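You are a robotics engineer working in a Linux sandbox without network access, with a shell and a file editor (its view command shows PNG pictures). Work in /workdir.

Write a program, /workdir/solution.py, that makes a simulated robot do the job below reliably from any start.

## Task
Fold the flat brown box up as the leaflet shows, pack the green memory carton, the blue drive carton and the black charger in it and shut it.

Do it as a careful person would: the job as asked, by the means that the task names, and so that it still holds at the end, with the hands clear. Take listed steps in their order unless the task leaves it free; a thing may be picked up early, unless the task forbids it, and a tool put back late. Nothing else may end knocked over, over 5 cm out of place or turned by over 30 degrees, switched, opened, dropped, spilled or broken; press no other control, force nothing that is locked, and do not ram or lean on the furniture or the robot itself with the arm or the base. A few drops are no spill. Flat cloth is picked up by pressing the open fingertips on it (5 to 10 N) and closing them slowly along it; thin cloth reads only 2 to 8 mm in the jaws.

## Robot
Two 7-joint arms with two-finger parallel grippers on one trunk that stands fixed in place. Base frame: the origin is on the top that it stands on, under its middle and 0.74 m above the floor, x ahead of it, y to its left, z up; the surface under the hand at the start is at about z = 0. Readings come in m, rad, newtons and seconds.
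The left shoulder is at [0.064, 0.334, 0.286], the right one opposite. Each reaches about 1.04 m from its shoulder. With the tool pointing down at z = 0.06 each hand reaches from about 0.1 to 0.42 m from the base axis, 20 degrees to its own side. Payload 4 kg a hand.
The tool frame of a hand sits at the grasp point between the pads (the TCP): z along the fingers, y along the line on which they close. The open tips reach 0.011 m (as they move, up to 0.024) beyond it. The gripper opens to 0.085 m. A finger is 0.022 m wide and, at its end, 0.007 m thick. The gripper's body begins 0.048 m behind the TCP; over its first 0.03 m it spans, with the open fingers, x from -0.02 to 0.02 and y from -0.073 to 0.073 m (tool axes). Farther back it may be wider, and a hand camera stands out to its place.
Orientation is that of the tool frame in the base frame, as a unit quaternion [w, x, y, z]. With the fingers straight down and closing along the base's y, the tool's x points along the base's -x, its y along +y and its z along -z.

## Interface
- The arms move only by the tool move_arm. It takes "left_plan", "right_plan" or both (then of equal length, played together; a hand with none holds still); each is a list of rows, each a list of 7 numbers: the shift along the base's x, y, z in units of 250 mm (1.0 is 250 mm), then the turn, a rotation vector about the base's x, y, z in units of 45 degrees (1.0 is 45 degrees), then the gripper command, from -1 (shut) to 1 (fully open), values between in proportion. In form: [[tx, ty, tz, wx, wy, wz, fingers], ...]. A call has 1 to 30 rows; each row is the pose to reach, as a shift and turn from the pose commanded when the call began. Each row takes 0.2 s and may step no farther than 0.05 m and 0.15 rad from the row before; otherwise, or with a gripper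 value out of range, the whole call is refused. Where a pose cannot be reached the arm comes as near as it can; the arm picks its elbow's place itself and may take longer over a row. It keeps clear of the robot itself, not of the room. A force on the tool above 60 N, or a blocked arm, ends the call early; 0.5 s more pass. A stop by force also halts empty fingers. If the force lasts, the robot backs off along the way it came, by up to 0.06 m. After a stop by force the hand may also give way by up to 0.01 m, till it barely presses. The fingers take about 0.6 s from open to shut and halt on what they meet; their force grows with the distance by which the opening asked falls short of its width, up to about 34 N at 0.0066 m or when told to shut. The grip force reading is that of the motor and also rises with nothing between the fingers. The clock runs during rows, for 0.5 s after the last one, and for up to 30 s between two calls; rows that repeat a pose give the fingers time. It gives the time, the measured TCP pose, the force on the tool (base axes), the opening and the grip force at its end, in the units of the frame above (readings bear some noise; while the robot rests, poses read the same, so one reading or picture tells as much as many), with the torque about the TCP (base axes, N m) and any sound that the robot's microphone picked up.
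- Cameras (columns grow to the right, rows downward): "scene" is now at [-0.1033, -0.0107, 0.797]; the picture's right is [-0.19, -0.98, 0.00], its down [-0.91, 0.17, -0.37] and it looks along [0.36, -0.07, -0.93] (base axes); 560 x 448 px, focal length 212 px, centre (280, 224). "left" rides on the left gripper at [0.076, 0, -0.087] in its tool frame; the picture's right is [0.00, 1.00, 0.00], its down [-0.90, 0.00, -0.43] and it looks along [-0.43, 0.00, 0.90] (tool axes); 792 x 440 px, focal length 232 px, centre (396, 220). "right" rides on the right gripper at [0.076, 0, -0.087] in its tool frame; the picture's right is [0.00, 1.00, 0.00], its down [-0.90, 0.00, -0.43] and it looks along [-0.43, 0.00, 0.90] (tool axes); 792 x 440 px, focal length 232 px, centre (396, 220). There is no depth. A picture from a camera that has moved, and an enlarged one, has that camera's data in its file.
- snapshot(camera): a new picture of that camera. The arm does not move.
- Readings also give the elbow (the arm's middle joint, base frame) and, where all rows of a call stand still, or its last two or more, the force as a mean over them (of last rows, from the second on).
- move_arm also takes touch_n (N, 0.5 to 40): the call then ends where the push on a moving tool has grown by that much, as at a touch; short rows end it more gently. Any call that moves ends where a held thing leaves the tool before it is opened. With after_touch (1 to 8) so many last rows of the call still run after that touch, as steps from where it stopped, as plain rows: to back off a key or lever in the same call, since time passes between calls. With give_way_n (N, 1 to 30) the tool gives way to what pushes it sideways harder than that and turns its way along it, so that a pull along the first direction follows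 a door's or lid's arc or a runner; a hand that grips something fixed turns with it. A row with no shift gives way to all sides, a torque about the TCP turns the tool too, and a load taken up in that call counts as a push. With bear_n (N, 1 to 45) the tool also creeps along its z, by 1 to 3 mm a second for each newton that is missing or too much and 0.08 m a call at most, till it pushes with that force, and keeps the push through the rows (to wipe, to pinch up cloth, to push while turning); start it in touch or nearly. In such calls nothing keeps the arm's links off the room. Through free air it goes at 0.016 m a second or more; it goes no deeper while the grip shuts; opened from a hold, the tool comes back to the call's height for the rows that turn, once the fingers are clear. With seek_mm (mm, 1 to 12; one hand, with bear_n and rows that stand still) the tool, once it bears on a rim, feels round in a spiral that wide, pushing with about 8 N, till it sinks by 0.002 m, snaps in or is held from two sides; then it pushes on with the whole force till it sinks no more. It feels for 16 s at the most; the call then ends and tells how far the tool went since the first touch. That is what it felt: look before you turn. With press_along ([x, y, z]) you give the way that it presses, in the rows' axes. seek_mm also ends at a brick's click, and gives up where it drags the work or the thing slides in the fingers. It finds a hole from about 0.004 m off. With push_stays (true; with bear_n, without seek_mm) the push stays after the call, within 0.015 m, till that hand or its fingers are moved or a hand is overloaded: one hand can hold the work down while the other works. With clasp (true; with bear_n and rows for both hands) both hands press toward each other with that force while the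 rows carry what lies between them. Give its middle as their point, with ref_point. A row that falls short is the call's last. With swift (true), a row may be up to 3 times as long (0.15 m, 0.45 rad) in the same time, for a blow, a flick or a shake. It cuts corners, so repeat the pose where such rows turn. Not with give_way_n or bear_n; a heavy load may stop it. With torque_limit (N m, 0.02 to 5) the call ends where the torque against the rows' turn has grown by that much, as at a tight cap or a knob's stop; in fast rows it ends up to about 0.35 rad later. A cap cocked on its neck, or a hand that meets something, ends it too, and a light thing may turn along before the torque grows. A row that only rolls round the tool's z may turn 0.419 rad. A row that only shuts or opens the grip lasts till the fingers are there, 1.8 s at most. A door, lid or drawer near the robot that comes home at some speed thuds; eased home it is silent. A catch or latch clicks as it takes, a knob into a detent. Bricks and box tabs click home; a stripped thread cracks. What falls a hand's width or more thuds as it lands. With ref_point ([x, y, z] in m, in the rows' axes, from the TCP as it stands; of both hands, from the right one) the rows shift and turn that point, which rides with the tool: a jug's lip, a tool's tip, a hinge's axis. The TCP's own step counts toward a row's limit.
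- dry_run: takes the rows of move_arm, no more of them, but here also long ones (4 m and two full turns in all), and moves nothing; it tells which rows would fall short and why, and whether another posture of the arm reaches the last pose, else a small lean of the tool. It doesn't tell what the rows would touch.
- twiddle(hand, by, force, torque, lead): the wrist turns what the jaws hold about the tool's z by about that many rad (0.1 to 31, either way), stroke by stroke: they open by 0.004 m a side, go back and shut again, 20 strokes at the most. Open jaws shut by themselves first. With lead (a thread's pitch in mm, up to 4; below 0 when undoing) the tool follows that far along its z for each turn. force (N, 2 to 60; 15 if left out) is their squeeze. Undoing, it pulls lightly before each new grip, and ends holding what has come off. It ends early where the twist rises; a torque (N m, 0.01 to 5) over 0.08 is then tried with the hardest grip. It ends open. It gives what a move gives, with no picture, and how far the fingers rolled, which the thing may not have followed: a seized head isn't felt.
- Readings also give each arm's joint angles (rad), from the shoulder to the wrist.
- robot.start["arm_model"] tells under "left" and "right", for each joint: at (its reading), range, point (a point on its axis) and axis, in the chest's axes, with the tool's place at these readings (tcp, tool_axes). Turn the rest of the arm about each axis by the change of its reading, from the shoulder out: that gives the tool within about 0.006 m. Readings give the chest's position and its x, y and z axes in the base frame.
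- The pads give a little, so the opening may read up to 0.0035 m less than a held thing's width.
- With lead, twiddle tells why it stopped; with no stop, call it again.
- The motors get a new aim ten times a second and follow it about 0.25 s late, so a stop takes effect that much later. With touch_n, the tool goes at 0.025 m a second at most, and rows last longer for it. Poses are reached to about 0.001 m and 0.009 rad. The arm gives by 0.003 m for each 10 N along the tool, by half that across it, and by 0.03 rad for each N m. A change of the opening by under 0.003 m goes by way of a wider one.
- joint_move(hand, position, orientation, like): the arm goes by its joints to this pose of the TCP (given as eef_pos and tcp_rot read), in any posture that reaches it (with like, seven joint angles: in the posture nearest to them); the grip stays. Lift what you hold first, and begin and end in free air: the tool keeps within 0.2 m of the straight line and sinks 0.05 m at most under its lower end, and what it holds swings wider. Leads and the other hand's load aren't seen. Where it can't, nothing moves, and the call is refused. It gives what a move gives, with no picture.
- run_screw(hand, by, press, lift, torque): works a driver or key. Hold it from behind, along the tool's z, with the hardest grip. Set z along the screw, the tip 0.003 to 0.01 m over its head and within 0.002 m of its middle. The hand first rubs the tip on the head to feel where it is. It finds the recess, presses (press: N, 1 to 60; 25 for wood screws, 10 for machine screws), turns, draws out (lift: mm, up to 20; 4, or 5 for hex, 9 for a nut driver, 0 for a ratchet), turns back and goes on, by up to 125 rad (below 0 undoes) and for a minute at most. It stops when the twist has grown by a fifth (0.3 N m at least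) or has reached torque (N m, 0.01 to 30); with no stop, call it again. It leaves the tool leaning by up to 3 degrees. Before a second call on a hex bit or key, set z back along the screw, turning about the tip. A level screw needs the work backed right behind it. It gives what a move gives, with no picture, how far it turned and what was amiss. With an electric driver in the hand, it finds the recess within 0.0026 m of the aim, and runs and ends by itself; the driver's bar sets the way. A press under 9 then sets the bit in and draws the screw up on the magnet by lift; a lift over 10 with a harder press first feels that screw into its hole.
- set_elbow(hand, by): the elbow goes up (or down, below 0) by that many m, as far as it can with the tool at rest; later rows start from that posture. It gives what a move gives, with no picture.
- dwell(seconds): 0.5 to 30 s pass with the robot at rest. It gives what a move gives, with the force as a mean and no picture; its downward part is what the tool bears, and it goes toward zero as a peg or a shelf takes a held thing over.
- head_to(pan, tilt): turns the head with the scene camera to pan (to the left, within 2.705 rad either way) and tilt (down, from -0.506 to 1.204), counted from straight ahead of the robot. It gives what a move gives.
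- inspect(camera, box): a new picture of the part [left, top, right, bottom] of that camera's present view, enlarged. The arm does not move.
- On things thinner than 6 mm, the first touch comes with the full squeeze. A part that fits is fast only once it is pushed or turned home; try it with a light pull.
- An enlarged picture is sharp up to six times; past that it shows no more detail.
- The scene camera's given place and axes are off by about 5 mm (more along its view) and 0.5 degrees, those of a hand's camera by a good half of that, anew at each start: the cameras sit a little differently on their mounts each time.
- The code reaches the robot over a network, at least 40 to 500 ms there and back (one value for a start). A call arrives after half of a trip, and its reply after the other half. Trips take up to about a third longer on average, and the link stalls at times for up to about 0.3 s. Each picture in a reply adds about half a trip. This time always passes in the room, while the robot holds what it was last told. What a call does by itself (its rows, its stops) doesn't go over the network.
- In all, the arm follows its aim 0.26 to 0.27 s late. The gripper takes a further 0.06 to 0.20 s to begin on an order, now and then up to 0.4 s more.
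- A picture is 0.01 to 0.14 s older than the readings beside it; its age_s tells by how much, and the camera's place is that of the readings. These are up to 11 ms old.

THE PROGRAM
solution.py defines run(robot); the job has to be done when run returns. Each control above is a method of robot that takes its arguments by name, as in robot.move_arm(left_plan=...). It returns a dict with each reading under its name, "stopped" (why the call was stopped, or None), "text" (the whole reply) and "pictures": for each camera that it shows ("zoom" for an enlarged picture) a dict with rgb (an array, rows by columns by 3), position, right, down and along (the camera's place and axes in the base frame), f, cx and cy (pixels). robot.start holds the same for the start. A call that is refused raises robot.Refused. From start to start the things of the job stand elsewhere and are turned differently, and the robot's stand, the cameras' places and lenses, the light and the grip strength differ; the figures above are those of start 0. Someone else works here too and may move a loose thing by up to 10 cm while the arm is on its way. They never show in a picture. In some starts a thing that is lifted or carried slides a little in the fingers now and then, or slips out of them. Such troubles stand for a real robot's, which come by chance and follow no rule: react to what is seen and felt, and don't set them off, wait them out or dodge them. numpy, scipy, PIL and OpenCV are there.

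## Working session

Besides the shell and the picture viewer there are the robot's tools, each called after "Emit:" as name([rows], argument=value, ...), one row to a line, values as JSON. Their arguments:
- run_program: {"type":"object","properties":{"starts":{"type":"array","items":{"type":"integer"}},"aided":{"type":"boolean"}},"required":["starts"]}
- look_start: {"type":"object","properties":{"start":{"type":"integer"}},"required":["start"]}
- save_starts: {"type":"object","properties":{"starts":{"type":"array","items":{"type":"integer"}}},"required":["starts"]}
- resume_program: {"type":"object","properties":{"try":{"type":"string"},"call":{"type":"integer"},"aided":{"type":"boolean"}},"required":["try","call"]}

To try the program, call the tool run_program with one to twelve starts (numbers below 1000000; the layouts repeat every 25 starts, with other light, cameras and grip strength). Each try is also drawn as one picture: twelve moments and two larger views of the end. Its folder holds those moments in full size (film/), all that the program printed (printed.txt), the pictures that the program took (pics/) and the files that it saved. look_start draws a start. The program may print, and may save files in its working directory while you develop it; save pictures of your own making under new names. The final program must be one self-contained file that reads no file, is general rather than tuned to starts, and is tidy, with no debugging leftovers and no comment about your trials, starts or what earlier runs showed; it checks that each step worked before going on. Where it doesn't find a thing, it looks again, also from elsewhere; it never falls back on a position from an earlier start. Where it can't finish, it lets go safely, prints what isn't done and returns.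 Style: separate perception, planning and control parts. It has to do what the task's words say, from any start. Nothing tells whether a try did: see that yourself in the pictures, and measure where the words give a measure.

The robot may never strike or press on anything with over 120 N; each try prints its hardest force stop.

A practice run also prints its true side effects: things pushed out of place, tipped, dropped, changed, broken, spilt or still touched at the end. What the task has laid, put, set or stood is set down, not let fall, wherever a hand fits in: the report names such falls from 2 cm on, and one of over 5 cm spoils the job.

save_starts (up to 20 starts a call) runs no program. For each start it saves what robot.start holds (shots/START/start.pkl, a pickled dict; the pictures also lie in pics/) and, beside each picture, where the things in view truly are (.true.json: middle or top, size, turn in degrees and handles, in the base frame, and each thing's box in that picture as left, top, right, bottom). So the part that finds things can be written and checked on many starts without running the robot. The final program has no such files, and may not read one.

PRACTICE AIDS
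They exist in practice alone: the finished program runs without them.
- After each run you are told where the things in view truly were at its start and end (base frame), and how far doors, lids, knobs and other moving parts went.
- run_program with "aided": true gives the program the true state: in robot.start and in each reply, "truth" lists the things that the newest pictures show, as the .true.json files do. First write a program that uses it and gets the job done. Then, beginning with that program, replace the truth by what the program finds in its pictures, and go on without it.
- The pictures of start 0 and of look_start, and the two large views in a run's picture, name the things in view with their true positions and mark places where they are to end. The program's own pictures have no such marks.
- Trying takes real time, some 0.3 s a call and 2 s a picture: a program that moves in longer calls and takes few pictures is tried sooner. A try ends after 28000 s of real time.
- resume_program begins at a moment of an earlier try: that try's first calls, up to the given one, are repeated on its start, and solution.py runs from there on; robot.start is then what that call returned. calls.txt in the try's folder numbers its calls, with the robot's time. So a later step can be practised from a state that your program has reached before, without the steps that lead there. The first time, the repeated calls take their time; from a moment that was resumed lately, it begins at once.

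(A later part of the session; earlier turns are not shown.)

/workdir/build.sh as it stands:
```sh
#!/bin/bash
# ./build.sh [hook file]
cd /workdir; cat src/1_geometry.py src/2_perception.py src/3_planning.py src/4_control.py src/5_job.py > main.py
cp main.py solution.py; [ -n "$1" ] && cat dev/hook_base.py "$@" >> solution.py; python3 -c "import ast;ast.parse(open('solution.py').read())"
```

```bash
cd /workdir; mkdir -p dev/src_076; cp src/* dev/src_076/; ./build.sh; awk 'length>120' solution.py; wc solution.py; python3 -c "import ast;ast.parse(open('solution.py').read())"; diff <(cat dev/src_070/*.py) <(cat src/*.py) | head -400
```

```text
  2265  12240 106596 solution.py
670c670
<     return outlines(view.colours.white(0.75))
---
>     return [outline for level in (0.75, 1.1) for outline in outlines(view.colours.white(level))]
833c833
< ROBOT_BALLS = np.array([(0, 0, z, 0.052) for z in (0.0, 0.04)]
---
> TRUNK_BALLS = np.array([(0, 0, z, 0.052) for z in (0.0, 0.04)]
835,836c835,838
<                        + [(0, 0, z, 0.035) for z in np.arange(0.1, 0.5, 0.04)]
<                        + [(0.06, y, z, 0.05) for y in (-0.333, 0.333) for z in np.arange(0, 0.33, 0.04)])
---
>                        + [(0, 0, z, 0.035) for z in np.arange(0.1, 0.5, 0.04)])
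> COLUMN_BALLS = np.array([(0.06, y, z, 0.05) for y in (-0.333, 0.333) for z in np.arange(0, 0.33, 0.04)])
> ROBOT_BALLS = np.concatenate([TRUNK_BALLS, COLUMN_BALLS])
> COLUMN_MARGIN = 0.008
838c840
< LEAST_ROOM = -0.004
---
> LEAST_ROOM, ENOUGH_ROOM = -0.004, 0.022
846a849,852
> def nearest_hand(place):
>     return 'left' if place.y > 0 else 'right'
> 
> 
927c933
< def best_choice(options, what, enough=0.022):
---
> def best_choice(options, what, enough=ENOUGH_ROOM):
1094c1100
<             room, price, edges[hand] = max(tries, key=lambda option: min(option[0], 0.022) - option[1])
---
>             room, price, edges[hand] = max(tries, key=lambda option: min(option[0], ENOUGH_ROOM) - option[1])
1183,1184c1189,1191
< def grasp_options(hand, item, lie, obstacles, depth, failed=(), most_lean=48):
<     """(leeway, cost, grasp) for the ways in which the hand could take the item from above, the best first.
---
> def repeat_cost(pose, failed):
>     """What a pose costs for being close to poses that have failed."""
>     return sum(0.02 for other in failed if np.all(np.less(pose.apart(other), (0.018, 14))))
1186,1187c1193,1195
<     Poses close to those that have failed cost extra.
<     """
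---
> 
> def grasp_options(hand, item, lie, obstacles, depth, failed=(), most_lean=48):
>     """(leeway, cost, grasp) for the ways in which the hand could take the item from above, the best first."""
1194,1195c1202
<                 + 0.001 * abs(side_lean) + 0.0003 * abs(shift)
<                 + sum(0.02 for other in failed if np.all(np.less(pose.apart(other), (0.018, 14)))))
---
>                 + 0.001 * abs(side_lean) + 0.0003 * abs(shift) + repeat_cost(pose, failed))
1197c1204
<     return sorted(options, key=lambda option: option[1] - min(option[0], 0.022))
---
>     return sorted(options, key=lambda option: option[1] - min(option[0], ENOUGH_ROOM))
1233,1234c1240,1244
< def carry_height(box, lie, goal):
<     """How high the item must go to clear the box, whose lid may spring up when it is taken."""
---
> def carry_height(box, grasp, lie, goal):
>     """How high the item must go to clear the box, whose lid may spring up when it is taken.
> 
>     In a hand that leans, the item's end dips while the hand turns; that has to clear the bench too.
>     """
1239c1249,1250
<     return max(points[near, 2].max(initial=0) + 0.014, 0.04) + (0 if lie.is_flat else 0.035)
---
>     dip = (grasp.item.length / 2 + abs(grasp.shift)) * abs(sin(grasp.lean)) / 1000
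>     return max(points[near, 2].max(initial=0) + 0.014, dip + 0.022, 0.04) + (0 if lie.is_flat else 0.035)
1275a1287,1320
> def ways_out(bench, hand, item, lie, obstacles):
>     """The best few (cost, shift) that take the item over bare bench to where the hand could grasp it."""
>     found = []
>     for distance, toward in itertools.product((0.05, 0.09), range(0, 360, 30)):
>         shift = distance * heading(toward)
>         way = [replace(lie, x=lie.x + share * shift[0], y=lie.y + share * shift[1]) for share in (0.5, 1)]
>         if all(bench.is_bare(place, item.width / 2 - 6, item.length / 2 - 6) for place in way):
>             room, cost, _ = grasp_options(hand, item, way[-1], obstacles, item.height - 4)[0]
>             if room > LEAST_ROOM:
>                 found.append((cost - min(room, ENOUGH_ROOM), shift))
>     return sorted(found, key=lambda option: option[0])[:4]
> 
> 
> def plan_drag(bench, item, lie, obstacles, failed=()):
>     """The hand, pose and shift with which the shut fingers, pressed on an item, slide it into the open.
> 
>     The wrist never leans outward, as that swings the elbow toward the walls.
>     """
>     hand = nearest_hand(lie)
>     ways, options = ways_out(bench, hand, item, lie, obstacles), []
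>     for along, camera, toward, lean in itertools.product(
>             (0, -16, 16, -32, 32), range(0, 360, 45), range(0, 181, 20), (0, 15, 30, 42, 54)):
>         rot = attitude(heading(camera), (heading(-SIDE[hand] * toward), lean))
>         pose = tips_on(lie.point(0, along, lie.floor + item.height), rot)
>         room = leeway(hand, [pose, pose.raised(0.06)], obstacles)
>         if room <= LEAST_ROOM:
>             continue
>         cost = 0.0003 * lean + 0.0001 * abs(along) + repeat_cost(pose, failed)
>         for way_cost, shift in ways:
>             later = leeway(hand, [pose.shifted(by) for by in (shift / 2, shift, shift + 0.06 * UP)], obstacles)
>             options.append((min(room, later), cost + way_cost, (hand, pose, shift)))
>     return best_choice(options, f'the top of the {item.name}', enough=0.015)
> 
> 
1282a1328,1331
> def distance_to_box(item, place, box):
>     return np.linalg.norm(box.outline_points()[:, None, :2] - item.corners(place, 0)[None, :, :2], axis=2).min()
> 
> 
1288c1337
<     if np.linalg.norm(box.outline_points()[:, None, :2] - corners[None, :, :2], axis=2).min() < 0.04:
---
>     if distance_to_box(item, place, box) < 0.04:
1290,1291c1339
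<     hand = 'left' if place.y > 0 else 'right'
<     room, _, grasp = grasp_options(hand, item, place, (), PACKING_DEPTH, most_lean=16)[0]
---
>     room, _, grasp = grasp_options(nearest_hand(place), item, place, (), PACKING_DEPTH, most_lean=16)[0]
1317a1366
> DRAG_FORCE = 6
1507c1556
<             raise Trouble(f'the {hand} hand did not find the card where it meant to hold it')
---
>             raise Trouble(f'the {hand} hand met nothing at the height where it meant to press')
1509a1559,1564
>     def drag(self, hand, pose, shift, height):
>         """Press the shut fingers lightly on a loose thing and slide it along."""
>         self.press(hand, pose, DRAG_FORCE, height)
>         self.move(hand, self.aim[hand].shifted(shift), step=0.005, bear_n=DRAG_FORCE, press_along=[0, 0, -1])
>         self.lift(hand, 0.06)
> 
1691a1747,1754
>     def fixed_obstacles(self, in_tray):
>         return np.concatenate([self.walls, card_balls(self.box, in_tray)])
> 
>     def obstacles_round(self, item):
>         in_tray = lies_in_tray(self.lies[item], self.box.place)
>         others = [item_balls(other, at) for other, at in self.lies.items() if other is not item and not in_tray]
>         return np.concatenate([self.fixed_obstacles(in_tray), COLUMN_BALLS + (0, 0, 0, COLUMN_MARGIN), *others])
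> 
1694,1696d1756
<         def fixed(in_tray):
<             return np.concatenate([self.walls, card_balls(self.box, in_tray)])
< 
1698,1699d1757
<         in_tray = lies_in_tray(lie, self.box.place)
<         others = [item_balls(other, at) for other, at in self.lies.items() if other is not item and not in_tray]
1701c1759
<         return plan_transfer(bench, item, lie, np.concatenate([fixed(in_tray), *others]), goals, fixed(True),
---
>         return plan_transfer(bench, item, lie, self.obstacles_round(item), goals, self.fixed_obstacles(in_tray=True),
1707c1765
<         height = carry_height(self.box, self.lies[item], goal)
---
>         height = carry_height(self.box, grasp, self.lies[item], goal)
1753,1754c1811,1812
<     def park(self, item):
<         """Set the item down outside the work strip. If the box leaves no room to take it, slide the box away first."""
---
>     def make_room(self, item):
>         """Slide the box away from an item that cannot be taken, or else the item into the open."""
1755a1814,1823
>         if self.latched and not self.box.tipped and distance_to_box(item, lie, self.box) < 0.08:
>             self.slide_box(retreat_from(lie))
>         elif lie.is_flat:
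>             bench = BenchMap(self.views, self.box, self.lies, item)
>             hand, pose, shift = plan_drag(bench, item, lie, self.obstacles_round(item), self.failed_grasps)
>             self.failed_grasps.append(pose)
>             self.arms.drag(hand, pose, shift, self.safe_height())
> 
>     def park(self, item):
>         """Set the item down outside the work strip. If there is no room to take it, make room for the next try."""
1760,1761c1828,1829
<             if self.latched and not self.box.tipped and not lies_in_tray(lie, self.box.place):
<                 self.slide_box(retreat_from(lie))
---
>             if not lies_in_tray(self.lies[item], self.box.place):
>                 self.make_room(item)
2129a2198
>         """A wing must stand square to pass inside its wall. The flap stays short of that: its spring holds the lid."""
2138a2208
>         wing_top = 161 if self.box.angle(name) < 60 else 165
2140c2210
<                                            else (WING_LENGTH, 13, 158, 82, 110))
---
>                                            else (WING_LENGTH, 13, wing_top, 88, 110))
2178c2248,2250
<         arms.move('left', *(behind_lid(place, 90, angle, 62) for angle in np.linspace(halfway, 75, 11)), step=0.005)
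---
>         lowering = [behind_lid(place, 90, angle, 62) for angle in np.linspace(halfway, 75, 11)]
>         if arms.move('left', *lowering, step=0.005, touch_n=25):
>             raise Trouble('something holds the lid up')
```

Emit:
run_program(starts=[400,405,407,412,423,402,409,414,416,418,421,424])

```text
start 400: the program ran to its end; ended at 856 s after 436 calls; force stops 0; side effects: none; picture: runs/076_start400/film.png
truly, at the start (base frame, m): flat brown box middle [0.151, -0.158, 0.002], turned -84.0 degrees; green memory carton middle [0.135, 0.138, 0.009], turned 39.0 degrees; flat brown box inside top [0.153, -0.158, 0.003], turned -84.0 degrees; blue drive carton middle [0.324, 0.077, 0.009], turned -166.0 degrees; black charger middle [0.165, -0.354, 0.012], turned -40.0 degrees; hole punch lever middle [0.52, -0.592, 0.058], turned to -0.0 degrees (shut 0.0, open 16.0); leaflet middle [0.533, -0.134, 0.133], turned -87.0 degrees; hole punch middle [0.53, -0.59, 0.019], turned -82.0 degrees; rubber stamp middle [0.56, -0.45, 0.039], turned -110.0 degrees; flat brown box lid flap middle [0.402, -0.131, 0.002], turned to 0.0 degrees (shut 90.0, open 0.0); flat brown box lid middle [0.323, -0.139, 0.002], turned to -0.0 degrees (shut 90.0, open 0.0); flat brown box left lid wing middle [0.314, -0.026, 0.002], turned to 0.0 degrees (shut 90.0, open 0.0); flat brown box right lid wing middle [0.338, -0.252, 0.002], turned to 0.0 degrees (shut 90.0, open 0.0); flat brown box back wall middle [0.24, -0.148, 0.002], turned to -0.0 degrees (shut 90.0, open 0.0); flat brown box left back ear middle [0.226, -0.025, 0.002], turned to 0.0 degrees (shut 90.0, open 0.0); flat brown box right back ear middle [0.253, -0.272, 0.002], turned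 to 0.0 degrees (shut 90.0, open 0.0)
truly, at the end (base frame, m): flat brown box middle [0.251, 0.118, 0.002], turned 179.0 degrees; flat brown box inside top [0.251, 0.116, 0.003], turned 179.0 degrees; flat brown box wall top middle [0.252, 0.182, 0.047], turned to 90.3 degrees (shut 90.0, open 0.0); flat brown box front wall middle [0.252, 0.185, 0.024], turned to 89.3 degrees (shut 90.0, open 0.0); flat brown box inner wall middle [0.252, 0.178, 0.024], turned to 88.8 degrees (shut 90.0, open 0.0); small screwdriver middle [0.231, 0.439, 0.076], turned -90.0 degrees; flat brown box left side middle [0.352, 0.117, 0.024], turned to 90.3 degrees (shut 90.0, open 0.0); flat brown box left lid wing middle [0.346, 0.113, 0.026], turned to 95.3 degrees (shut 90.0, open 0.0); leaflet middle [0.533, -0.134, 0.133], turned -87.0 degrees; duct tape middle [0.53, 0.31, 0.024], turned -90.0 degrees; flat brown box lid middle [0.251, 0.113, 0.043], turned to 93.3 degrees (shut 90.0, open 0.0); screwdriver stand middle [0.23, 0.44, 0.023], turned -90.0 degrees; flat brown box back wall middle [0.25, 0.051, 0.024], turned to 89.8 degrees (shut 90.0, open 0.0); flat brown box right lid wing middle [0.154, 0.116, 0.026], turned to 91.0 degrees (shut 90.0, open 0.0); flat brown box right side middle [0.149, 0.12, 0.024], turned to 89.5 degrees (shut 90.0, open 0.0); rubber stamp middle [0.56, -0.45, 0.039], turned -110.0 degrees
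truly, parts that move: hole punch lever turns from 0 (shut) to 16 (open) degrees: -0 at the start, -0 to -0 on the way, -0 at the end; flat brown box lid flap turns from 90 (shut) to 0 (open) degrees: 0 at the start, 0 to 112.7 on the way, 86.8 at the end; flat brown box lid turns from 90 (shut) to 0 (open) degrees: -0 at the start, -0.2 to 93.3 on the way, 93.3 at the end; flat brown box left lid wing turns from 90 (shut) to 0 (open) degrees: 0 at the start, -0.1 to 161.9 on the way, 95.3 at the end; flat brown box right lid wing turns from 90 (shut) to 0 (open) degrees: 0 at the start, 0 to 154.6 on the way, 91 at the end; flat brown box back wall turns from 90 (shut) to 0 (open) degrees: -0 at the start, -0.3 to 90.6 on the way, 89.8 at the end; flat brown box left back ear turns from 90 (shut) to 0 (open) degrees: 0 at the start, -4.2 to 152.8 on the way, 89.6 at the end; flat brown box right back ear turns from 90 (shut) to 0 (open) degrees: 0 at the start, -6.9 to 149.6 on the way, 89.5 at the end
The box is folded, packed and shut.

start 405: the program ran to its end; ended at 909 s after 430 calls; force stops 0; side effects: none; picture: runs/076_start405/film.png
truly, at the start (base frame, m): flat brown box middle [0.161, -0.072, 0.002], turned -106.0 degrees; green memory carton middle [0.093, 0.216, 0.009], turned -78.0 degrees; flat brown box inside top [0.163, -0.072, 0.003], turned -106.0 degrees; blue drive carton middle [0.215, 0.265, 0.009], turned 70.0 degrees; black charger middle [0.239, -0.31, 0.012], turned 141.0 degrees; rubber stamp middle [0.56, -0.35, 0.039], turned -110.0 degrees; leaflet middle [0.534, 0.045, 0.133], turned -87.0 degrees; flat brown box lid flap middle [0.404, -0.143, 0.002], turned to 0.0 degrees (shut 90.0, open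 0.0); hole punch lever middle [0.52, -0.492, 0.058], turned to -0.0 degrees (shut 0.0, open 16.0); flat brown box right lid wing middle [0.298, -0.23, 0.002], turned to 0.0 degrees (shut 90.0, open 0.0); flat brown box lid middle [0.327, -0.12, 0.002], turned to -0.0 degrees (shut 90.0, open 0.0); hole punch middle [0.53, -0.49, 0.019], turned -82.0 degrees; duct tape middle [0.53, 0.41, 0.024], turned -90.0 degrees; flat brown box left lid wing middle [0.362, -0.012, 0.002], turned to 0.0 degrees (shut 90.0, open 0.0); flat brown box left back ear middle [0.281, 0.022, 0.002], turned to 0.0 degrees (shut 90.0, open 0.0); flat brown box right back ear middle [0.211, -0.216, 0.002], turned to 0.0 degrees (shut 90.0, open 0.0)
truly, at the end (base frame, m): flat brown box middle [0.253, 0.123, 0.002], turned 178.0 degrees; flat brown box inside top [0.253, 0.122, 0.003], turned 178.0 degrees; flat brown box wall top middle [0.256, 0.187, 0.047], turned to 88.4 degrees (shut 90.0, open 0.0); flat brown box front wall middle [0.256, 0.19, 0.024], turned to 89.3 degrees (shut 90.0, open 0.0); flat brown box lid flap middle [0.255, 0.178, 0.029], turned to 86.9 degrees (shut 90.0, open 0.0); flat brown box inner wall middle [0.256, 0.183, 0.025], turned to 90.7 degrees (shut 90.0, open 0.0); flat brown box left lid wing middle [0.35, 0.115, 0.03], turned to 91.0 degrees (shut 90.0, open 0.0); flat brown box left side middle [0.355, 0.119, 0.024], turned to 90.1 degrees (shut 90.0, open 0.0); flat brown box lid middle [0.253, 0.116, 0.047], turned to 92.6 degrees (shut 90.0, open 0.0); rubber stamp middle [0.56, -0.35, 0.039], turned -110.0 degrees; duct tape middle [0.53, 0.41, 0.024], turned -90.0 degrees; flat brown box back wall middle [0.251, 0.056, 0.024], turned to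 87.1 degrees (shut 90.0, open 0.0); leaflet middle [0.534, 0.045, 0.133], turned -87.0 degrees; flat brown box right lid wing middle [0.156, 0.122, 0.03], turned to 91.0 degrees (shut 90.0, open 0.0); hole punch lever middle [0.52, -0.492, 0.058], turned to -0.0 degrees (shut 0.0, open 16.0); flat brown box right side middle [0.152, 0.127, 0.024], turned to 89.5 degrees (shut 90.0, open 0.0)
truly, parts that move: flat brown box lid flap turns from 90 (shut) to 0 (open) degrees: 0 at the start, 0 to 121.5 on the way, 86.9 at the end; hole punch lever turns from 0 (shut) to 16 (open) degrees: -0 at the start, -0 to -0 on the way, -0 at the end; flat brown box right lid wing turns from 90 (shut) to 0 (open) degrees: 0 at the start, 0 to 154.8 on the way, 91 at the end; flat brown box lid turns from 90 (shut) to 0 (open) degrees: -0 at the start, -0.1 to 92.6 on the way, 92.6 at the end; flat brown box left lid wing turns from 90 (shut) to 0 (open) degrees: 0 at the start, 0 to 155 on the way, 91 at the end; flat brown box left back ear turns from 90 (shut) to 0 (open) degrees: 0 at the start, -1.3 to 154.2 on the way, 89.4 at the end; flat brown box right back ear turns from 90 (shut) to 0 (open) degrees: 0 at the start, -5.8 to 150 on the way, 89.3 at the end; flat brown box back wall turns from 90 (shut) to 0 (open) degrees: -0 at the start, -0.2 to 90.6 on the way, 87.1 at the end
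clear the bench: the black charger does not lie as it did
The box is folded, packed and shut.

start 407: the program ran to its end; ended at 874 s after 421 calls; force stops 0; side effects: none; picture: runs/076_start407/film.png
truly, at the start (base frame, m): flat brown box middle [0.209, 0.06, 0.002], turned 96.0 degrees; green memory carton middle [0.183, -0.207, 0.009], turned -156.0 degrees; flat brown box inside top [0.207, 0.06, 0.003], turned 96.0 degrees; blue drive carton middle [0.061, -0.209, 0.009], turned -80.0 degrees; black charger middle [0.19, 0.451, 0.012], turned -146.0 degrees; flat brown box left front ear middle [0.313, -0.053, 0.002], turned to -0.0 degrees (shut 90.0, open 0.0); flat brown box inner wall middle [0.349, 0.075, 0.002], turned to -0.0 degrees (shut 90.0, open 0.0); flat brown box wall top middle [0.324, 0.072, 0.002], turned to -0.0 degrees (shut 90.0, open 0.0); flat brown box front wall middle [0.298, 0.07, 0.002], turned to -0.0 degrees (shut 90.0, open 0.0); flat brown box left side middle [0.222, -0.063, 0.002], turned to 0.0 degrees (shut 90.0, open 0.0); flat brown box right front ear middle [0.287, 0.193, 0.002], turned to -0.0 degrees (shut 90.0, open 0.0); flat brown box right side middle [0.196, 0.184, 0.002], turned to 0.0 degrees (shut 90.0, open 0.0); flat brown box left back ear middle [0.134, -0.072, 0.002], turned to 0.0 degrees (shut 90.0, open 0.0); flat brown box back wall middle [0.12, 0.051, 0.002], turned to -0.0 degrees (shut 90.0, open 0.0)
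truly, at the end (base frame, m): flat brown box middle [0.253, -0.118, 0.002], turned 1.0 degrees; flat brown box inside top [0.253, -0.117, 0.003], turned 1.0 degrees; flat brown box wall top middle [0.254, -0.182, 0.047], turned to 89.5 degrees (shut 90.0, open 0.0); flat brown box front wall middle [0.254, -0.185, 0.024], turned to 89.3 degrees (shut 90.0, open 0.0); flat brown box inner wall middle [0.254, -0.178, 0.025], turned to 89.6 degrees (shut 90.0, open 0.0); flat brown box lid flap middle [0.254, -0.174, 0.022], turned to 86.1 degrees (shut 90.0, open 0.0); flat brown box right side middle [0.355, -0.117, 0.024], turned to 90.2 degrees (shut 90.0, open 0.0); flat brown box right lid wing middle [0.349, -0.113, 0.026], turned to 94.5 degrees (shut 90.0, open 0.0); flat brown box lid middle [0.253, -0.113, 0.043], turned to 93.8 degrees (shut 90.0, open 0.0); flat brown box back wall middle [0.252, -0.052, 0.024], turned to 89.2 degrees (shut 90.0, open 0.0); flat brown box left lid wing middle [0.157, -0.116, 0.026], turned to 93.1 degrees (shut 90.0, open 0.0); flat brown box left side middle [0.152, -0.12, 0.024], turned to 89.5 degrees (shut 90.0, open 0.0); screw rack middle [0.19, -0.455, 0.007], turned 90.0 degrees; screwdriver stand middle [0.07, -0.44, 0.023], turned 90.0 degrees
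truly, parts that move: flat brown box left front ear turns from 90 (shut) to 0 (open) degrees: -0 at the start, -6.1 to 148.9 on the way, 89.6 at the end; flat brown box inner wall turns from 90 (shut) to 0 (open) degrees: -0 at the start, -6.6 to 108.6 on the way, 89.6 at the end; flat brown box wall top turns from 90 (shut) to 0 (open) degrees: -0 at the start, -0 to 99.1 on the way, 89.5 at the end; flat brown box front wall turns from 90 (shut) to 0 (open) degrees: -0 at the start, -0.1 to 92.3 on the way, 89.3 at the end; flat brown box left side turns from 90 (shut) to 0 (open) degrees: 0 at the start, 0 to 137.4 on the way, 89.5 at the end; flat brown box right front ear turns from 90 (shut) to 0 (open) degrees: -0 at the start, -2.9 to 146.2 on the way, 89.6 at the end; flat brown box right side turns from 90 (shut) to 0 (open) degrees: 0 at the start, 0 to 135.8 on the way, 90.2 at the end; flat brown box left back ear turns from 90 (shut) to 0 (open) degrees: 0 at the start, -6.1 to 150.3 on the way, 89.5 at the end
The box is folded, packed and shut.

start 412: the program ran to its end; ended at 872 s after 429 calls; force stops 0; side effects: none; picture: runs/076_start412/film.png
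truly, at the start (base frame, m): flat brown box middle [0.213, 0.012, 0.002], turned 103.0 degrees; green memory carton middle [0.285, -0.315, 0.009], turned -96.0 degrees; flat brown box inside top [0.211, 0.011, 0.003], turned 103.0 degrees; blue drive carton middle [-0.006, -0.224, 0.009], turned -120.0 degrees; black charger middle [0.321, 0.246, 0.012], turned 25.0 degrees; flat brown box inner wall middle [0.35, 0.043, 0.002], turned to 0.0 degrees (shut 90.0, open 0.0); flat brown box wall top middle [0.325, 0.038, 0.002], turned to -0.0 degrees (shut 90.0, open 0.0); flat brown box front wall middle [0.3, 0.032, 0.002], turned to -0.0 degrees (shut 90.0, open 0.0); flat brown box right front ear middle [0.275, 0.153, 0.002], turned to -0.0 degrees (shut 90.0, open 0.0); flat brown box left front ear middle [0.33, -0.088, 0.002], turned to -0.0 degrees (shut 90.0, open 0.0); flat brown box right side middle [0.185, 0.133, 0.002], turned to 0.0 degrees (shut 90.0, open 0.0); flat brown box left side middle [0.241, -0.109, 0.002], turned to 0.0 degrees (shut 90.0, open 0.0); flat brown box back wall middle [0.126, -0.008, 0.002], turned to -0.0 degrees (shut 90.0, open 0.0); flat brown box right back ear middle [0.099, 0.113, 0.002], turned to 0.0 degrees (shut 90.0, open 0.0); flat brown box left back ear middle [0.154, -0.129, 0.002], turned to 0.0 degrees (shut 90.0, open 0.0)
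truly, at the end (base frame, m): flat brown box inside top [0.254, -0.119, 0.003], turned 1.0 degrees; flat brown box wall top middle [0.255, -0.185, 0.047], turned to 89.4 degrees (shut 90.0, open 0.0); flat brown box front wall middle [0.255, -0.188, 0.024], turned to 89.3 degrees (shut 90.0, open 0.0); flat brown box lid flap middle [0.255, -0.176, 0.027], turned to 86.2 degrees (shut 90.0, open 0.0); flat brown box inner wall middle [0.255, -0.181, 0.025], turned to 89.7 degrees (shut 90.0, open 0.0); flat brown box right lid wing middle [0.35, -0.114, 0.029], turned to 92.4 degrees (shut 90.0, open 0.0); flat brown box right side middle [0.355, -0.119, 0.024], turned to 90.1 degrees (shut 90.0, open 0.0); flat brown box lid middle [0.253, -0.114, 0.046], turned to 93.4 degrees (shut 90.0, open 0.0); flat brown box back wall middle [0.252, -0.053, 0.024], turned to 87.2 degrees (shut 90.0, open 0.0); flat brown box left lid wing middle [0.158, -0.119, 0.029], turned to 93.9 degrees (shut 90.0, open 0.0); flat brown box left side middle [0.152, -0.123, 0.024], turned to 89.5 degrees (shut 90.0, open 0.0); screw rack middle [0.24, -0.605, 0.007], turned 90.0 degrees; small screwdriver middle [0.119, -0.589, 0.076], turned 90.0 degrees; screwdriver stand middle [0.12, -0.59, 0.023], turned 90.0 degrees
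truly, parts that move: flat brown box inner wall turns from 90 (shut) to 0 (open) degrees: 0 at the start, -6.5 to 108.8 on the way, 89.7 at the end; flat brown box wall top turns from 90 (shut) to 0 (open) degrees: -0 at the start, -0 to 98.8 on the way, 89.4 at the end; flat brown box front wall turns from 90 (shut) to 0 (open) degrees: -0 at the start, -0.1 to 91.3 on the way, 89.3 at the end; flat brown box right front ear turns from 90 (shut) to 0 (open) degrees: -0 at the start, -4.7 to 147.3 on the way, 89.6 at the end; flat brown box left front ear turns from 90 (shut) to 0 (open) degrees: -0 at the start, -3.8 to 147.9 on the way, 89.6 at the end; flat brown box right side turns from 90 (shut) to 0 (open) degrees: 0 at the start, 0 to 136.7 on the way, 90.1 at the end; flat brown box left side turns from 90 (shut) to 0 (open) degrees: 0 at the start, 0 to 136.3 on the way, 89.5 at the end; flat brown box back wall turns from 90 (shut) to 0 (open) degrees: -0 at the start, -0.3 to 90.6 on the way, 87.2 at the end
pack the black charger: the black charger does not lie as it did
The box is folded, packed and shut.

start 423: the program ran to its end; ended at 892 s after 436 calls; force stops 0; side effects: none; picture: runs/076_start423/film.png
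truly, at the start (base frame, m): flat brown box middle [0.21, -0.06, 0.002], turned 79.0 degrees; green memory carton middle [0.32, -0.363, 0.009], turned 100.0 degrees; flat brown box inside top [0.209, -0.06, 0.003], turned 79.0 degrees; blue drive carton middle [0.106, -0.227, 0.009], turned -110.0 degrees; black charger middle [0.153, 0.234, 0.012], turned 75.0 degrees; flat brown box right front ear middle [0.325, 0.043, 0.002], turned to -0.0 degrees (shut 90.0, open 0.0); flat brown box inner wall middle [0.348, -0.088, 0.002], turned to 0.0 degrees (shut 90.0, open 0.0); flat brown box wall top middle [0.323, -0.083, 0.002], turned to -0.0 degrees (shut 90.0, open 0.0); flat brown box front wall middle [0.298, -0.078, 0.002], turned to -0.0 degrees (shut 90.0, open 0.0); flat brown box right side middle [0.235, 0.062, 0.002], turned to 0.0 degrees (shut 90.0, open 0.0); flat brown box left front ear middle [0.276, -0.2, 0.002], turned to -0.0 degrees (shut 90.0, open 0.0); flat brown box right back ear middle [0.148, 0.079, 0.002], turned to 0.0 degrees (shut 90.0, open 0.0); flat brown box back wall middle [0.123, -0.042, 0.002], turned to -0.0 degrees (shut 90.0, open 0.0); flat brown box left side middle [0.186, -0.182, 0.002], turned to 0.0 degrees (shut 90.0, open 0.0); flat brown box right lid wing middle [0.06, 0.086, 0.002], turned to 0.0 degrees (shut 90.0, open 0.0); flat brown box left back ear middle [0.099, -0.164, 0.002], turned to 0.0 degrees (shut 90.0, open 0.0)
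truly, at the end (base frame, m): flat brown box inside top [0.251, -0.114, 0.003], turned 1.0 degrees; flat brown box wall top middle [0.251, -0.18, 0.047], turned to 89.8 degrees (shut 90.0, open 0.0); flat brown box front wall middle [0.251, -0.183, 0.024], turned to 89.3 degrees (shut 90.0, open 0.0); flat brown box inner wall middle [0.251, -0.176, 0.024], turned to 89.3 degrees (shut 90.0, open 0.0); flat brown box lid flap middle [0.251, -0.171, 0.022], turned to 83.9 degrees (shut 90.0, open 0.0); flat brown box right side middle [0.352, -0.115, 0.024], turned to 90.1 degrees (shut 90.0, open 0.0); flat brown box right lid wing middle [0.347, -0.11, 0.026], turned to 92.8 degrees (shut 90.0, open 0.0); flat brown box lid middle [0.25, -0.109, 0.043], turned to 95.6 degrees (shut 90.0, open 0.0); flat brown box back wall middle [0.25, -0.049, 0.024], turned to 87.4 degrees (shut 90.0, open 0.0); flat brown box left lid wing middle [0.154, -0.112, 0.026], turned to 91.9 degrees (shut 90.0, open 0.0); flat brown box left side middle [0.149, -0.117, 0.024], turned to 89.7 degrees (shut 90.0, open 0.0); screw rack middle [0.24, -0.605, 0.007], turned 90.0 degrees; small screwdriver middle [0.12, -0.589, 0.076], turned 90.0 degrees; screwdriver stand middle [0.12, -0.59, 0.023], turned 90.0 degrees
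truly, parts that move: flat brown box right front ear turns from 90 (shut) to 0 (open) degrees: -0 at the start, -0.5 to 148.8 on the way, 89.6 at the end; flat brown box inner wall turns from 90 (shut) to 0 (open) degrees: 0 at the start, -6.5 to 106.9 on the way, 89.3 at the end; flat brown box wall top turns from 90 (shut) to 0 (open) degrees: -0 at the start, -0 to 99 on the way, 89.8 at the end; flat brown box front wall turns from 90 (shut) to 0 (open) degrees: -0 at the start, -0.1 to 92.2 on the way, 89.3 at the end; flat brown box right side turns from 90 (shut) to 0 (open) degrees: 0 at the start, 0 to 134.4 on the way, 90.1 at the end; flat brown box left front ear turns from 90 (shut) to 0 (open) degrees: -0 at the start, -0.5 to 148 on the way, 89.6 at the end; flat brown box right back ear turns from 90 (shut) to 0 (open) degrees: 0 at the start, -0.5 to 150.6 on the way, 89.4 at the end; flat brown box back wall turns from 90 (shut) to 0 (open) degrees: -0 at the start, -0.4 to 90.6 on the way, 87.4 at the end
clear the bench: the black charger does not lie as it did
The box is folded, packed and shut.

start 402: the program ran to its end; ended at 930 s after 421 calls; force stops 0; side effects: none; picture: runs/076_start402/film.png
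truly, at the start (base frame, m): flat brown box middle [0.181, 0.152, 0.002], turned 93.0 degrees; green memory carton middle [0.194, -0.069, 0.009], turned 22.0 degrees; flat brown box inside top [0.179, 0.151, 0.003], turned 93.0 degrees; blue drive carton middle [0.041, -0.128, 0.009], turned -160.0 degrees; black charger middle [0.224, 0.357, 0.012], turned -81.0 degrees; flat brown box left front ear middle [0.278, 0.032, 0.002], turned to -0.0 degrees (shut 90.0, open 0.0); flat brown box inner wall middle [0.321, 0.158, 0.002], turned to 0.0 degrees (shut 90.0, open 0.0); flat brown box wall top middle [0.296, 0.157, 0.002], turned to -0.0 degrees (shut 90.0, open 0.0); flat brown box right front ear middle [0.266, 0.28, 0.002], turned to -0.0 degrees (shut 90.0, open 0.0); flat brown box front wall middle [0.27, 0.156, 0.002], turned to -0.0 degrees (shut 90.0, open 0.0); flat brown box left side middle [0.187, 0.028, 0.002], turned to 0.0 degrees (shut 90.0, open 0.0); flat brown box right side middle [0.175, 0.276, 0.002], turned to 0.0 degrees (shut 90.0, open 0.0); flat brown box left back ear middle [0.098, 0.023, 0.002], turned to 0.0 degrees (shut 90.0, open 0.0); flat brown box back wall middle [0.092, 0.147, 0.002], turned to -0.0 degrees (shut 90.0, open 0.0)
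truly, at the end (base frame, m): flat brown box middle [0.254, -0.119, 0.002], turned 1.0 degrees; flat brown box inside top [0.254, -0.117, 0.003], turned 1.0 degrees; flat brown box wall top middle [0.256, -0.182, 0.047], turned to 91.1 degrees (shut 90.0, open 0.0); flat brown box front wall middle [0.256, -0.185, 0.024], turned to 89.4 degrees (shut 90.0, open 0.0); flat brown box inner wall middle [0.255, -0.178, 0.024], turned to 88.0 degrees (shut 90.0, open 0.0); flat brown box right side middle [0.356, -0.116, 0.024], turned to 89.8 degrees (shut 90.0, open 0.0); flat brown box right lid wing middle [0.351, -0.113, 0.026], turned to 89.6 degrees (shut 90.0, open 0.0); flat brown box lid middle [0.254, -0.114, 0.043], turned to 93.3 degrees (shut 90.0, open 0.0); flat brown box back wall middle [0.253, -0.052, 0.024], turned to 89.8 degrees (shut 90.0, open 0.0); flat brown box left lid wing middle [0.159, -0.118, 0.026], turned to 97.7 degrees (shut 90.0, open 0.0); flat brown box left side middle [0.152, -0.121, 0.024], turned to 89.5 degrees (shut 90.0, open 0.0); screw rack middle [0.19, -0.455, 0.007], turned 90.0 degrees; small screwdriver middle [0.069, -0.439, 0.076], turned 90.0 degrees; screwdriver stand middle [0.07, -0.44, 0.023], turned 90.0 degrees
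truly, parts that move: flat brown box left front ear turns from 90 (shut) to 0 (open) degrees: -0 at the start, -3.4 to 147.9 on the way, 89.6 at the end; flat brown box inner wall turns from 90 (shut) to 0 (open) degrees: 0 at the start, -6.2 to 106.2 on the way, 88 at the end; flat brown box wall top turns from 90 (shut) to 0 (open) degrees: -0 at the start, -0 to 98.6 on the way, 91.1 at the end; flat brown box right front ear turns from 90 (shut) to 0 (open) degrees: -0 at the start, -7.1 to 148.5 on the way, 89.6 at the end; flat brown box front wall turns from 90 (shut) to 0 (open) degrees: -0 at the start, -0.1 to 91.9 on the way, 89.4 at the end; flat brown box left side turns from 90 (shut) to 0 (open) degrees: 0 at the start, 0 to 136.1 on the way, 89.5 at the end; flat brown box right side turns from 90 (shut) to 0 (open) degrees: 0 at the start, 0 to 137.9 on the way, 89.8 at the end; flat brown box left back ear turns from 90 (shut) to 0 (open) degrees: 0 at the start, -3.4 to 153.4 on the way, 89.5 at the end
The box is folded, packed and shut.

start 409: the program ran to its end; ended at 975 s after 423 calls; force stops 1, the hardest at 60 N; side effects: none; picture: runs/076_start409/film.png
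truly, at the start (base frame, m): flat brown box middle [0.218, 0.041, 0.002], turned 63.0 degrees; green memory carton middle [0.198, -0.202, 0.009], turned 48.0 degrees; flat brown box inside top [0.217, 0.041, 0.003], turned 63.0 degrees; blue drive carton middle [0.079, -0.191, 0.009], turned -17.0 degrees; black charger middle [0.229, 0.443, 0.012], turned -45.0 degrees; flat brown box inner wall middle [0.343, -0.024, 0.002], turned to -0.0 degrees (shut 90.0, open 0.0); flat brown box wall top middle [0.32, -0.012, 0.002], turned to -0.0 degrees (shut 90.0, open 0.0); flat brown box front wall middle [0.298, -0.001, 0.002], turned to -0.0 degrees (shut 90.0, open 0.0); flat brown box left front ear middle [0.243, -0.112, 0.002], turned to -0.0 degrees (shut 90.0, open 0.0); flat brown box right front ear middle [0.357, 0.108, 0.002], turned to -0.0 degrees (shut 90.0, open 0.0); flat brown box right side middle [0.276, 0.151, 0.002], turned to 0.0 degrees (shut 90.0, open 0.0); flat brown box left side middle [0.161, -0.07, 0.002], turned to 0.0 degrees (shut 90.0, open 0.0); flat brown box right back ear middle [0.197, 0.191, 0.002], turned to 0.0 degrees (shut 90.0, open 0.0)
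truly, at the end (base frame, m): flat brown box middle [0.256, -0.118, 0.002], turned 1.0 degrees; flat brown box inside top [0.256, -0.116, 0.003], turned 1.0 degrees; flat brown box wall top middle [0.257, -0.181, 0.047], turned to 90.3 degrees (shut 90.0, open 0.0); flat brown box front wall middle [0.257, -0.185, 0.024], turned to 89.3 degrees (shut 90.0, open 0.0); flat brown box inner wall middle [0.257, -0.178, 0.024], turned to 88.8 degrees (shut 90.0, open 0.0); flat brown box lid flap middle [0.257, -0.174, 0.022], turned to 85.8 degrees (shut 90.0, open 0.0); flat brown box right side middle [0.357, -0.116, 0.024], turned to 90.0 degrees (shut 90.0, open 0.0); flat brown box right lid wing middle [0.352, -0.112, 0.026], turned to 91.8 degrees (shut 90.0, open 0.0); flat brown box lid middle [0.256, -0.112, 0.043], turned to 94.1 degrees (shut 90.0, open 0.0); flat brown box back wall middle [0.255, -0.051, 0.024], turned to 88.9 degrees (shut 90.0, open 0.0); flat brown box left lid wing middle [0.16, -0.115, 0.026], turned to 92.6 degrees (shut 90.0, open 0.0); flat brown box left side middle [0.154, -0.12, 0.024], turned to 89.6 degrees (shut 90.0, open 0.0); screw rack middle [0.19, -0.455, 0.007], turned 90.0 degrees; screwdriver stand middle [0.07, -0.44, 0.023], turned 90.0 degrees
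truly, parts that move: flat brown box inner wall turns from 90 (shut) to 0 (open) degrees: -0 at the start, -6.3 to 110.5 on the way, 88.8 at the end; flat brown box wall top turns from 90 (shut) to 0 (open) degrees: -0 at the start, -0 to 99.1 on the way, 90.3 at the end; flat brown box front wall turns from 90 (shut) to 0 (open) degrees: -0 at the start, -0.1 to 90.9 on the way, 89.3 at the end; flat brown box left front ear turns from 90 (shut) to 0 (open) degrees: -0 at the start, -4.2 to 146.3 on the way, 89.6 at the end; flat brown box right front ear turns from 90 (shut) to 0 (open) degrees: -0 at the start, -1.2 to 146.9 on the way, 89.6 at the end; flat brown box right side turns from 90 (shut) to 0 (open) degrees: 0 at the start, 0 to 134.8 on the way, 90 at the end; flat brown box left side turns from 90 (shut) to 0 (open) degrees: 0 at the start, 0 to 136.5 on the way, 89.6 at the end; flat brown box right back ear turns from 90 (shut) to 0 (open) degrees: 0 at the start, -1.1 to 152.6 on the way, 89.7 at the end
raise the front wall: a move was stopped: stopped in row 1 (left hand): the force on the tool passed its limit at 60 N (the readings are from after the stop); the commanded pose is now the measured one
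The box is folded, packed and shut.

start 414: the program ran to its end; ended at 842 s after 426 calls; force stops 0; side effects: none; picture: runs/076_start414/film.png
truly, at the start (base frame, m): flat brown box middle [0.272, -0.079, 0.002], turned 107.0 degrees; green memory carton middle [0.312, -0.386, 0.009], turned -157.0 degrees; flat brown box inside top [0.271, -0.079, 0.003], turned 107.0 degrees; blue drive carton middle [0.193, -0.363, 0.009], turned -112.0 degrees; black charger middle [0.165, 0.221, 0.012], turned -81.0 degrees; bracket screw middle [0.24, -0.557, 0.014], turned 90.0 degrees; bracket screw middle [0.24, -0.589, 0.014], turned 90.0 degrees; bracket screw middle [0.24, -0.621, 0.014], turned 90.0 degrees; screw rack middle [0.24, -0.605, 0.007], turned 90.0 degrees; bracket screw middle [0.24, -0.653, 0.014], turned 90.0 degrees; small screwdriver middle [0.12, -0.589, 0.076], turned 90.0 degrees; flat brown box inner wall middle [0.407, -0.038, 0.002], turned to -0.0 degrees (shut 90.0, open 0.0); flat brown box wall top middle [0.383, -0.045, 0.002], turned to -0.0 degrees (shut 90.0, open 0.0); flat brown box front wall middle [0.358, -0.053, 0.002], turned to -0.0 degrees (shut 90.0, open 0.0); flat brown box left side middle [0.309, -0.198, 0.002], turned to 0.0 degrees (shut 90.0, open 0.0); flat brown box left front ear middle [0.396, -0.171, 0.002], turned to -0.0 degrees (shut 90.0, open 0.0)
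truly, at the end (base frame, m): flat brown box inside top [0.25, -0.119, 0.003], turned 1.0 degrees; flat brown box wall top middle [0.251, -0.184, 0.047], turned to 90.9 degrees (shut 90.0, open 0.0); flat brown box front wall middle [0.251, -0.188, 0.024], turned to 89.3 degrees (shut 90.0, open 0.0); flat brown box inner wall middle [0.251, -0.181, 0.024], turned to 88.2 degrees (shut 90.0, open 0.0); flat brown box lid flap middle [0.251, -0.176, 0.026], turned to 85.8 degrees (shut 90.0, open 0.0); flat brown box right lid wing middle [0.347, -0.115, 0.029], turned to 92.3 degrees (shut 90.0, open 0.0); flat brown box right side middle [0.352, -0.12, 0.024], turned to 90.0 degrees (shut 90.0, open 0.0); flat brown box lid middle [0.25, -0.114, 0.045], turned to 93.7 degrees (shut 90.0, open 0.0); flat brown box back wall middle [0.249, -0.053, 0.024], turned to 87.2 degrees (shut 90.0, open 0.0); flat brown box left lid wing middle [0.154, -0.117, 0.029], turned to 91.6 degrees (shut 90.0, open 0.0); flat brown box left side middle [0.149, -0.122, 0.024], turned to 89.5 degrees (shut 90.0, open 0.0); screw rack middle [0.24, -0.605, 0.007], turned 90.0 degrees; small screwdriver middle [0.12, -0.589, 0.076], turned 90.0 degrees; screwdriver stand middle [0.12, -0.59, 0.023], turned 90.0 degrees
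truly, parts that move: flat brown box inner wall turns from 90 (shut) to 0 (open) degrees: -0 at the start, -6.4 to 109.5 on the way, 88.2 at the end; flat brown box wall top turns from 90 (shut) to 0 (open) degrees: -0 at the start, -0 to 98.9 on the way, 90.9 at the end; flat brown box front wall turns from 90 (shut) to 0 (open) degrees: -0 at the start, -0.1 to 91.9 on the way, 89.3 at the end; flat brown box left side turns from 90 (shut) to 0 (open) degrees: 0 at the start, 0 to 137.5 on the way, 89.5 at the end; flat brown box left front ear turns from 90 (shut) to 0 (open) degrees: -0 at the start, -6.4 to 148.2 on the way, 89.6 at the end; flat brown box left back ear turns from 90 (shut) to 0 (open) degrees: 0 at the start, -6.4 to 151.5 on the way, 89.4 at the end; flat brown box right front ear turns from 90 (shut) to 0 (open) degrees: -0 at the start, -3.3 to 149.4 on the way, 89.6 at the end; flat brown box left lid wing turns from 90 (shut) to 0 (open) degrees: 0 at the start, 0 to 155.4 on the way, 91.6 at the end
The box is folded, packed and shut.

start 416: the program ran to its end; ended at 895 s after 428 calls; force stops 0; side effects: none; picture: runs/076_start416/film.png
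truly, at the start (base frame, m): flat brown box middle [0.248, -0.078, 0.002], turned 62.0 degrees; green memory carton middle [0.166, -0.291, 0.009], turned -49.0 degrees; flat brown box inside top [0.247, -0.077, 0.003], turned 62.0 degrees; blue drive carton middle [0.009, -0.194, 0.009], turned -44.0 degrees; black charger middle [0.197, 0.227, 0.012], turned 13.0 degrees; screw rack middle [0.24, -0.605, 0.007], turned 90.0 degrees; flat brown box right front ear middle [0.387, -0.011, 0.002], turned to -0.0 degrees (shut 90.0, open 0.0); small screwdriver middle [0.12, -0.589, 0.076], turned 90.0 degrees; flat brown box left front ear middle [0.272, -0.231, 0.002], turned to -0.0 degrees (shut 90.0, open 0.0); flat brown box inner wall middle [0.373, -0.143, 0.002], turned to -0.0 degrees (shut 90.0, open 0.0); flat brown box right side middle [0.306, 0.032, 0.002], turned to 0.0 degrees (shut 90.0, open 0.0); flat brown box wall top middle [0.35, -0.131, 0.002], turned to -0.0 degrees (shut 90.0, open 0.0); flat brown box front wall middle [0.327, -0.119, 0.002], turned to -0.0 degrees (shut 90.0, open 0.0); screwdriver stand middle [0.12, -0.59, 0.023], turned 90.0 degrees
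truly, at the end (base frame, m): flat brown box inside top [0.254, -0.12, 0.003], turned 1.0 degrees; flat brown box wall top middle [0.255, -0.185, 0.047], turned to 89.3 degrees (shut 90.0, open 0.0); flat brown box front wall middle [0.255, -0.189, 0.024], turned to 89.3 degrees (shut 90.0, open 0.0); flat brown box inner wall middle [0.255, -0.181, 0.025], turned to 89.8 degrees (shut 90.0, open 0.0); flat brown box lid flap middle [0.255, -0.177, 0.026], turned to 85.7 degrees (shut 90.0, open 0.0); flat brown box right lid wing middle [0.35, -0.116, 0.028], turned to 92.9 degrees (shut 90.0, open 0.0); flat brown box right side middle [0.355, -0.121, 0.024], turned to 90.2 degrees (shut 90.0, open 0.0); flat brown box lid middle [0.254, -0.115, 0.045], turned to 93.9 degrees (shut 90.0, open 0.0); flat brown box back wall middle [0.253, -0.054, 0.024], turned to 87.3 degrees (shut 90.0, open 0.0); flat brown box left lid wing middle [0.157, -0.118, 0.028], turned to 90.5 degrees (shut 90.0, open 0.0); flat brown box left side middle [0.152, -0.123, 0.024], turned to 89.6 degrees (shut 90.0, open 0.0); screw rack middle [0.24, -0.605, 0.007], turned 90.0 degrees; small screwdriver middle [0.12, -0.589, 0.076], turned 90.0 degrees; screwdriver stand middle [0.12, -0.59, 0.023], turned 90.0 degrees
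truly, parts that move: flat brown box right front ear turns from 90 (shut) to 0 (open) degrees: -0 at the start, -6.3 to 148.6 on the way, 89.6 at the end; flat brown box left front ear turns from 90 (shut) to 0 (open) degrees: -0 at the start, -8.8 to 149.1 on the way, 89.6 at the end; flat brown box inner wall turns from 90 (shut) to 0 (open) degrees: -0 at the start, -6.3 to 107.6 on the way, 89.8 at the end; flat brown box right side turns from 90 (shut) to 0 (open) degrees: 0 at the start, -0.1 to 137.5 on the way, 90.2 at the end; flat brown box wall top turns from 90 (shut) to 0 (open) degrees: -0 at the start, -0 to 99.1 on the way, 89.3 at the end; flat brown box front wall turns from 90 (shut) to 0 (open) degrees: -0 at the start, -0 to 91.4 on the way, 89.3 at the end; flat brown box left side turns from 90 (shut) to 0 (open) degrees: 0 at the start, 0 to 138.7 on the way, 89.6 at the end; flat brown box right back ear turns from 90 (shut) to 0 (open) degrees: 0 at the start, -6.3 to 151.1 on the way, 89.4 at the end
pack the green memory carton: the green memory carton does not lie as it did
The box is folded, packed and shut.

start 418: the program ran to its end; ended at 844 s after 432 calls; force stops 0; side effects: none; picture: runs/076_start418/film.png
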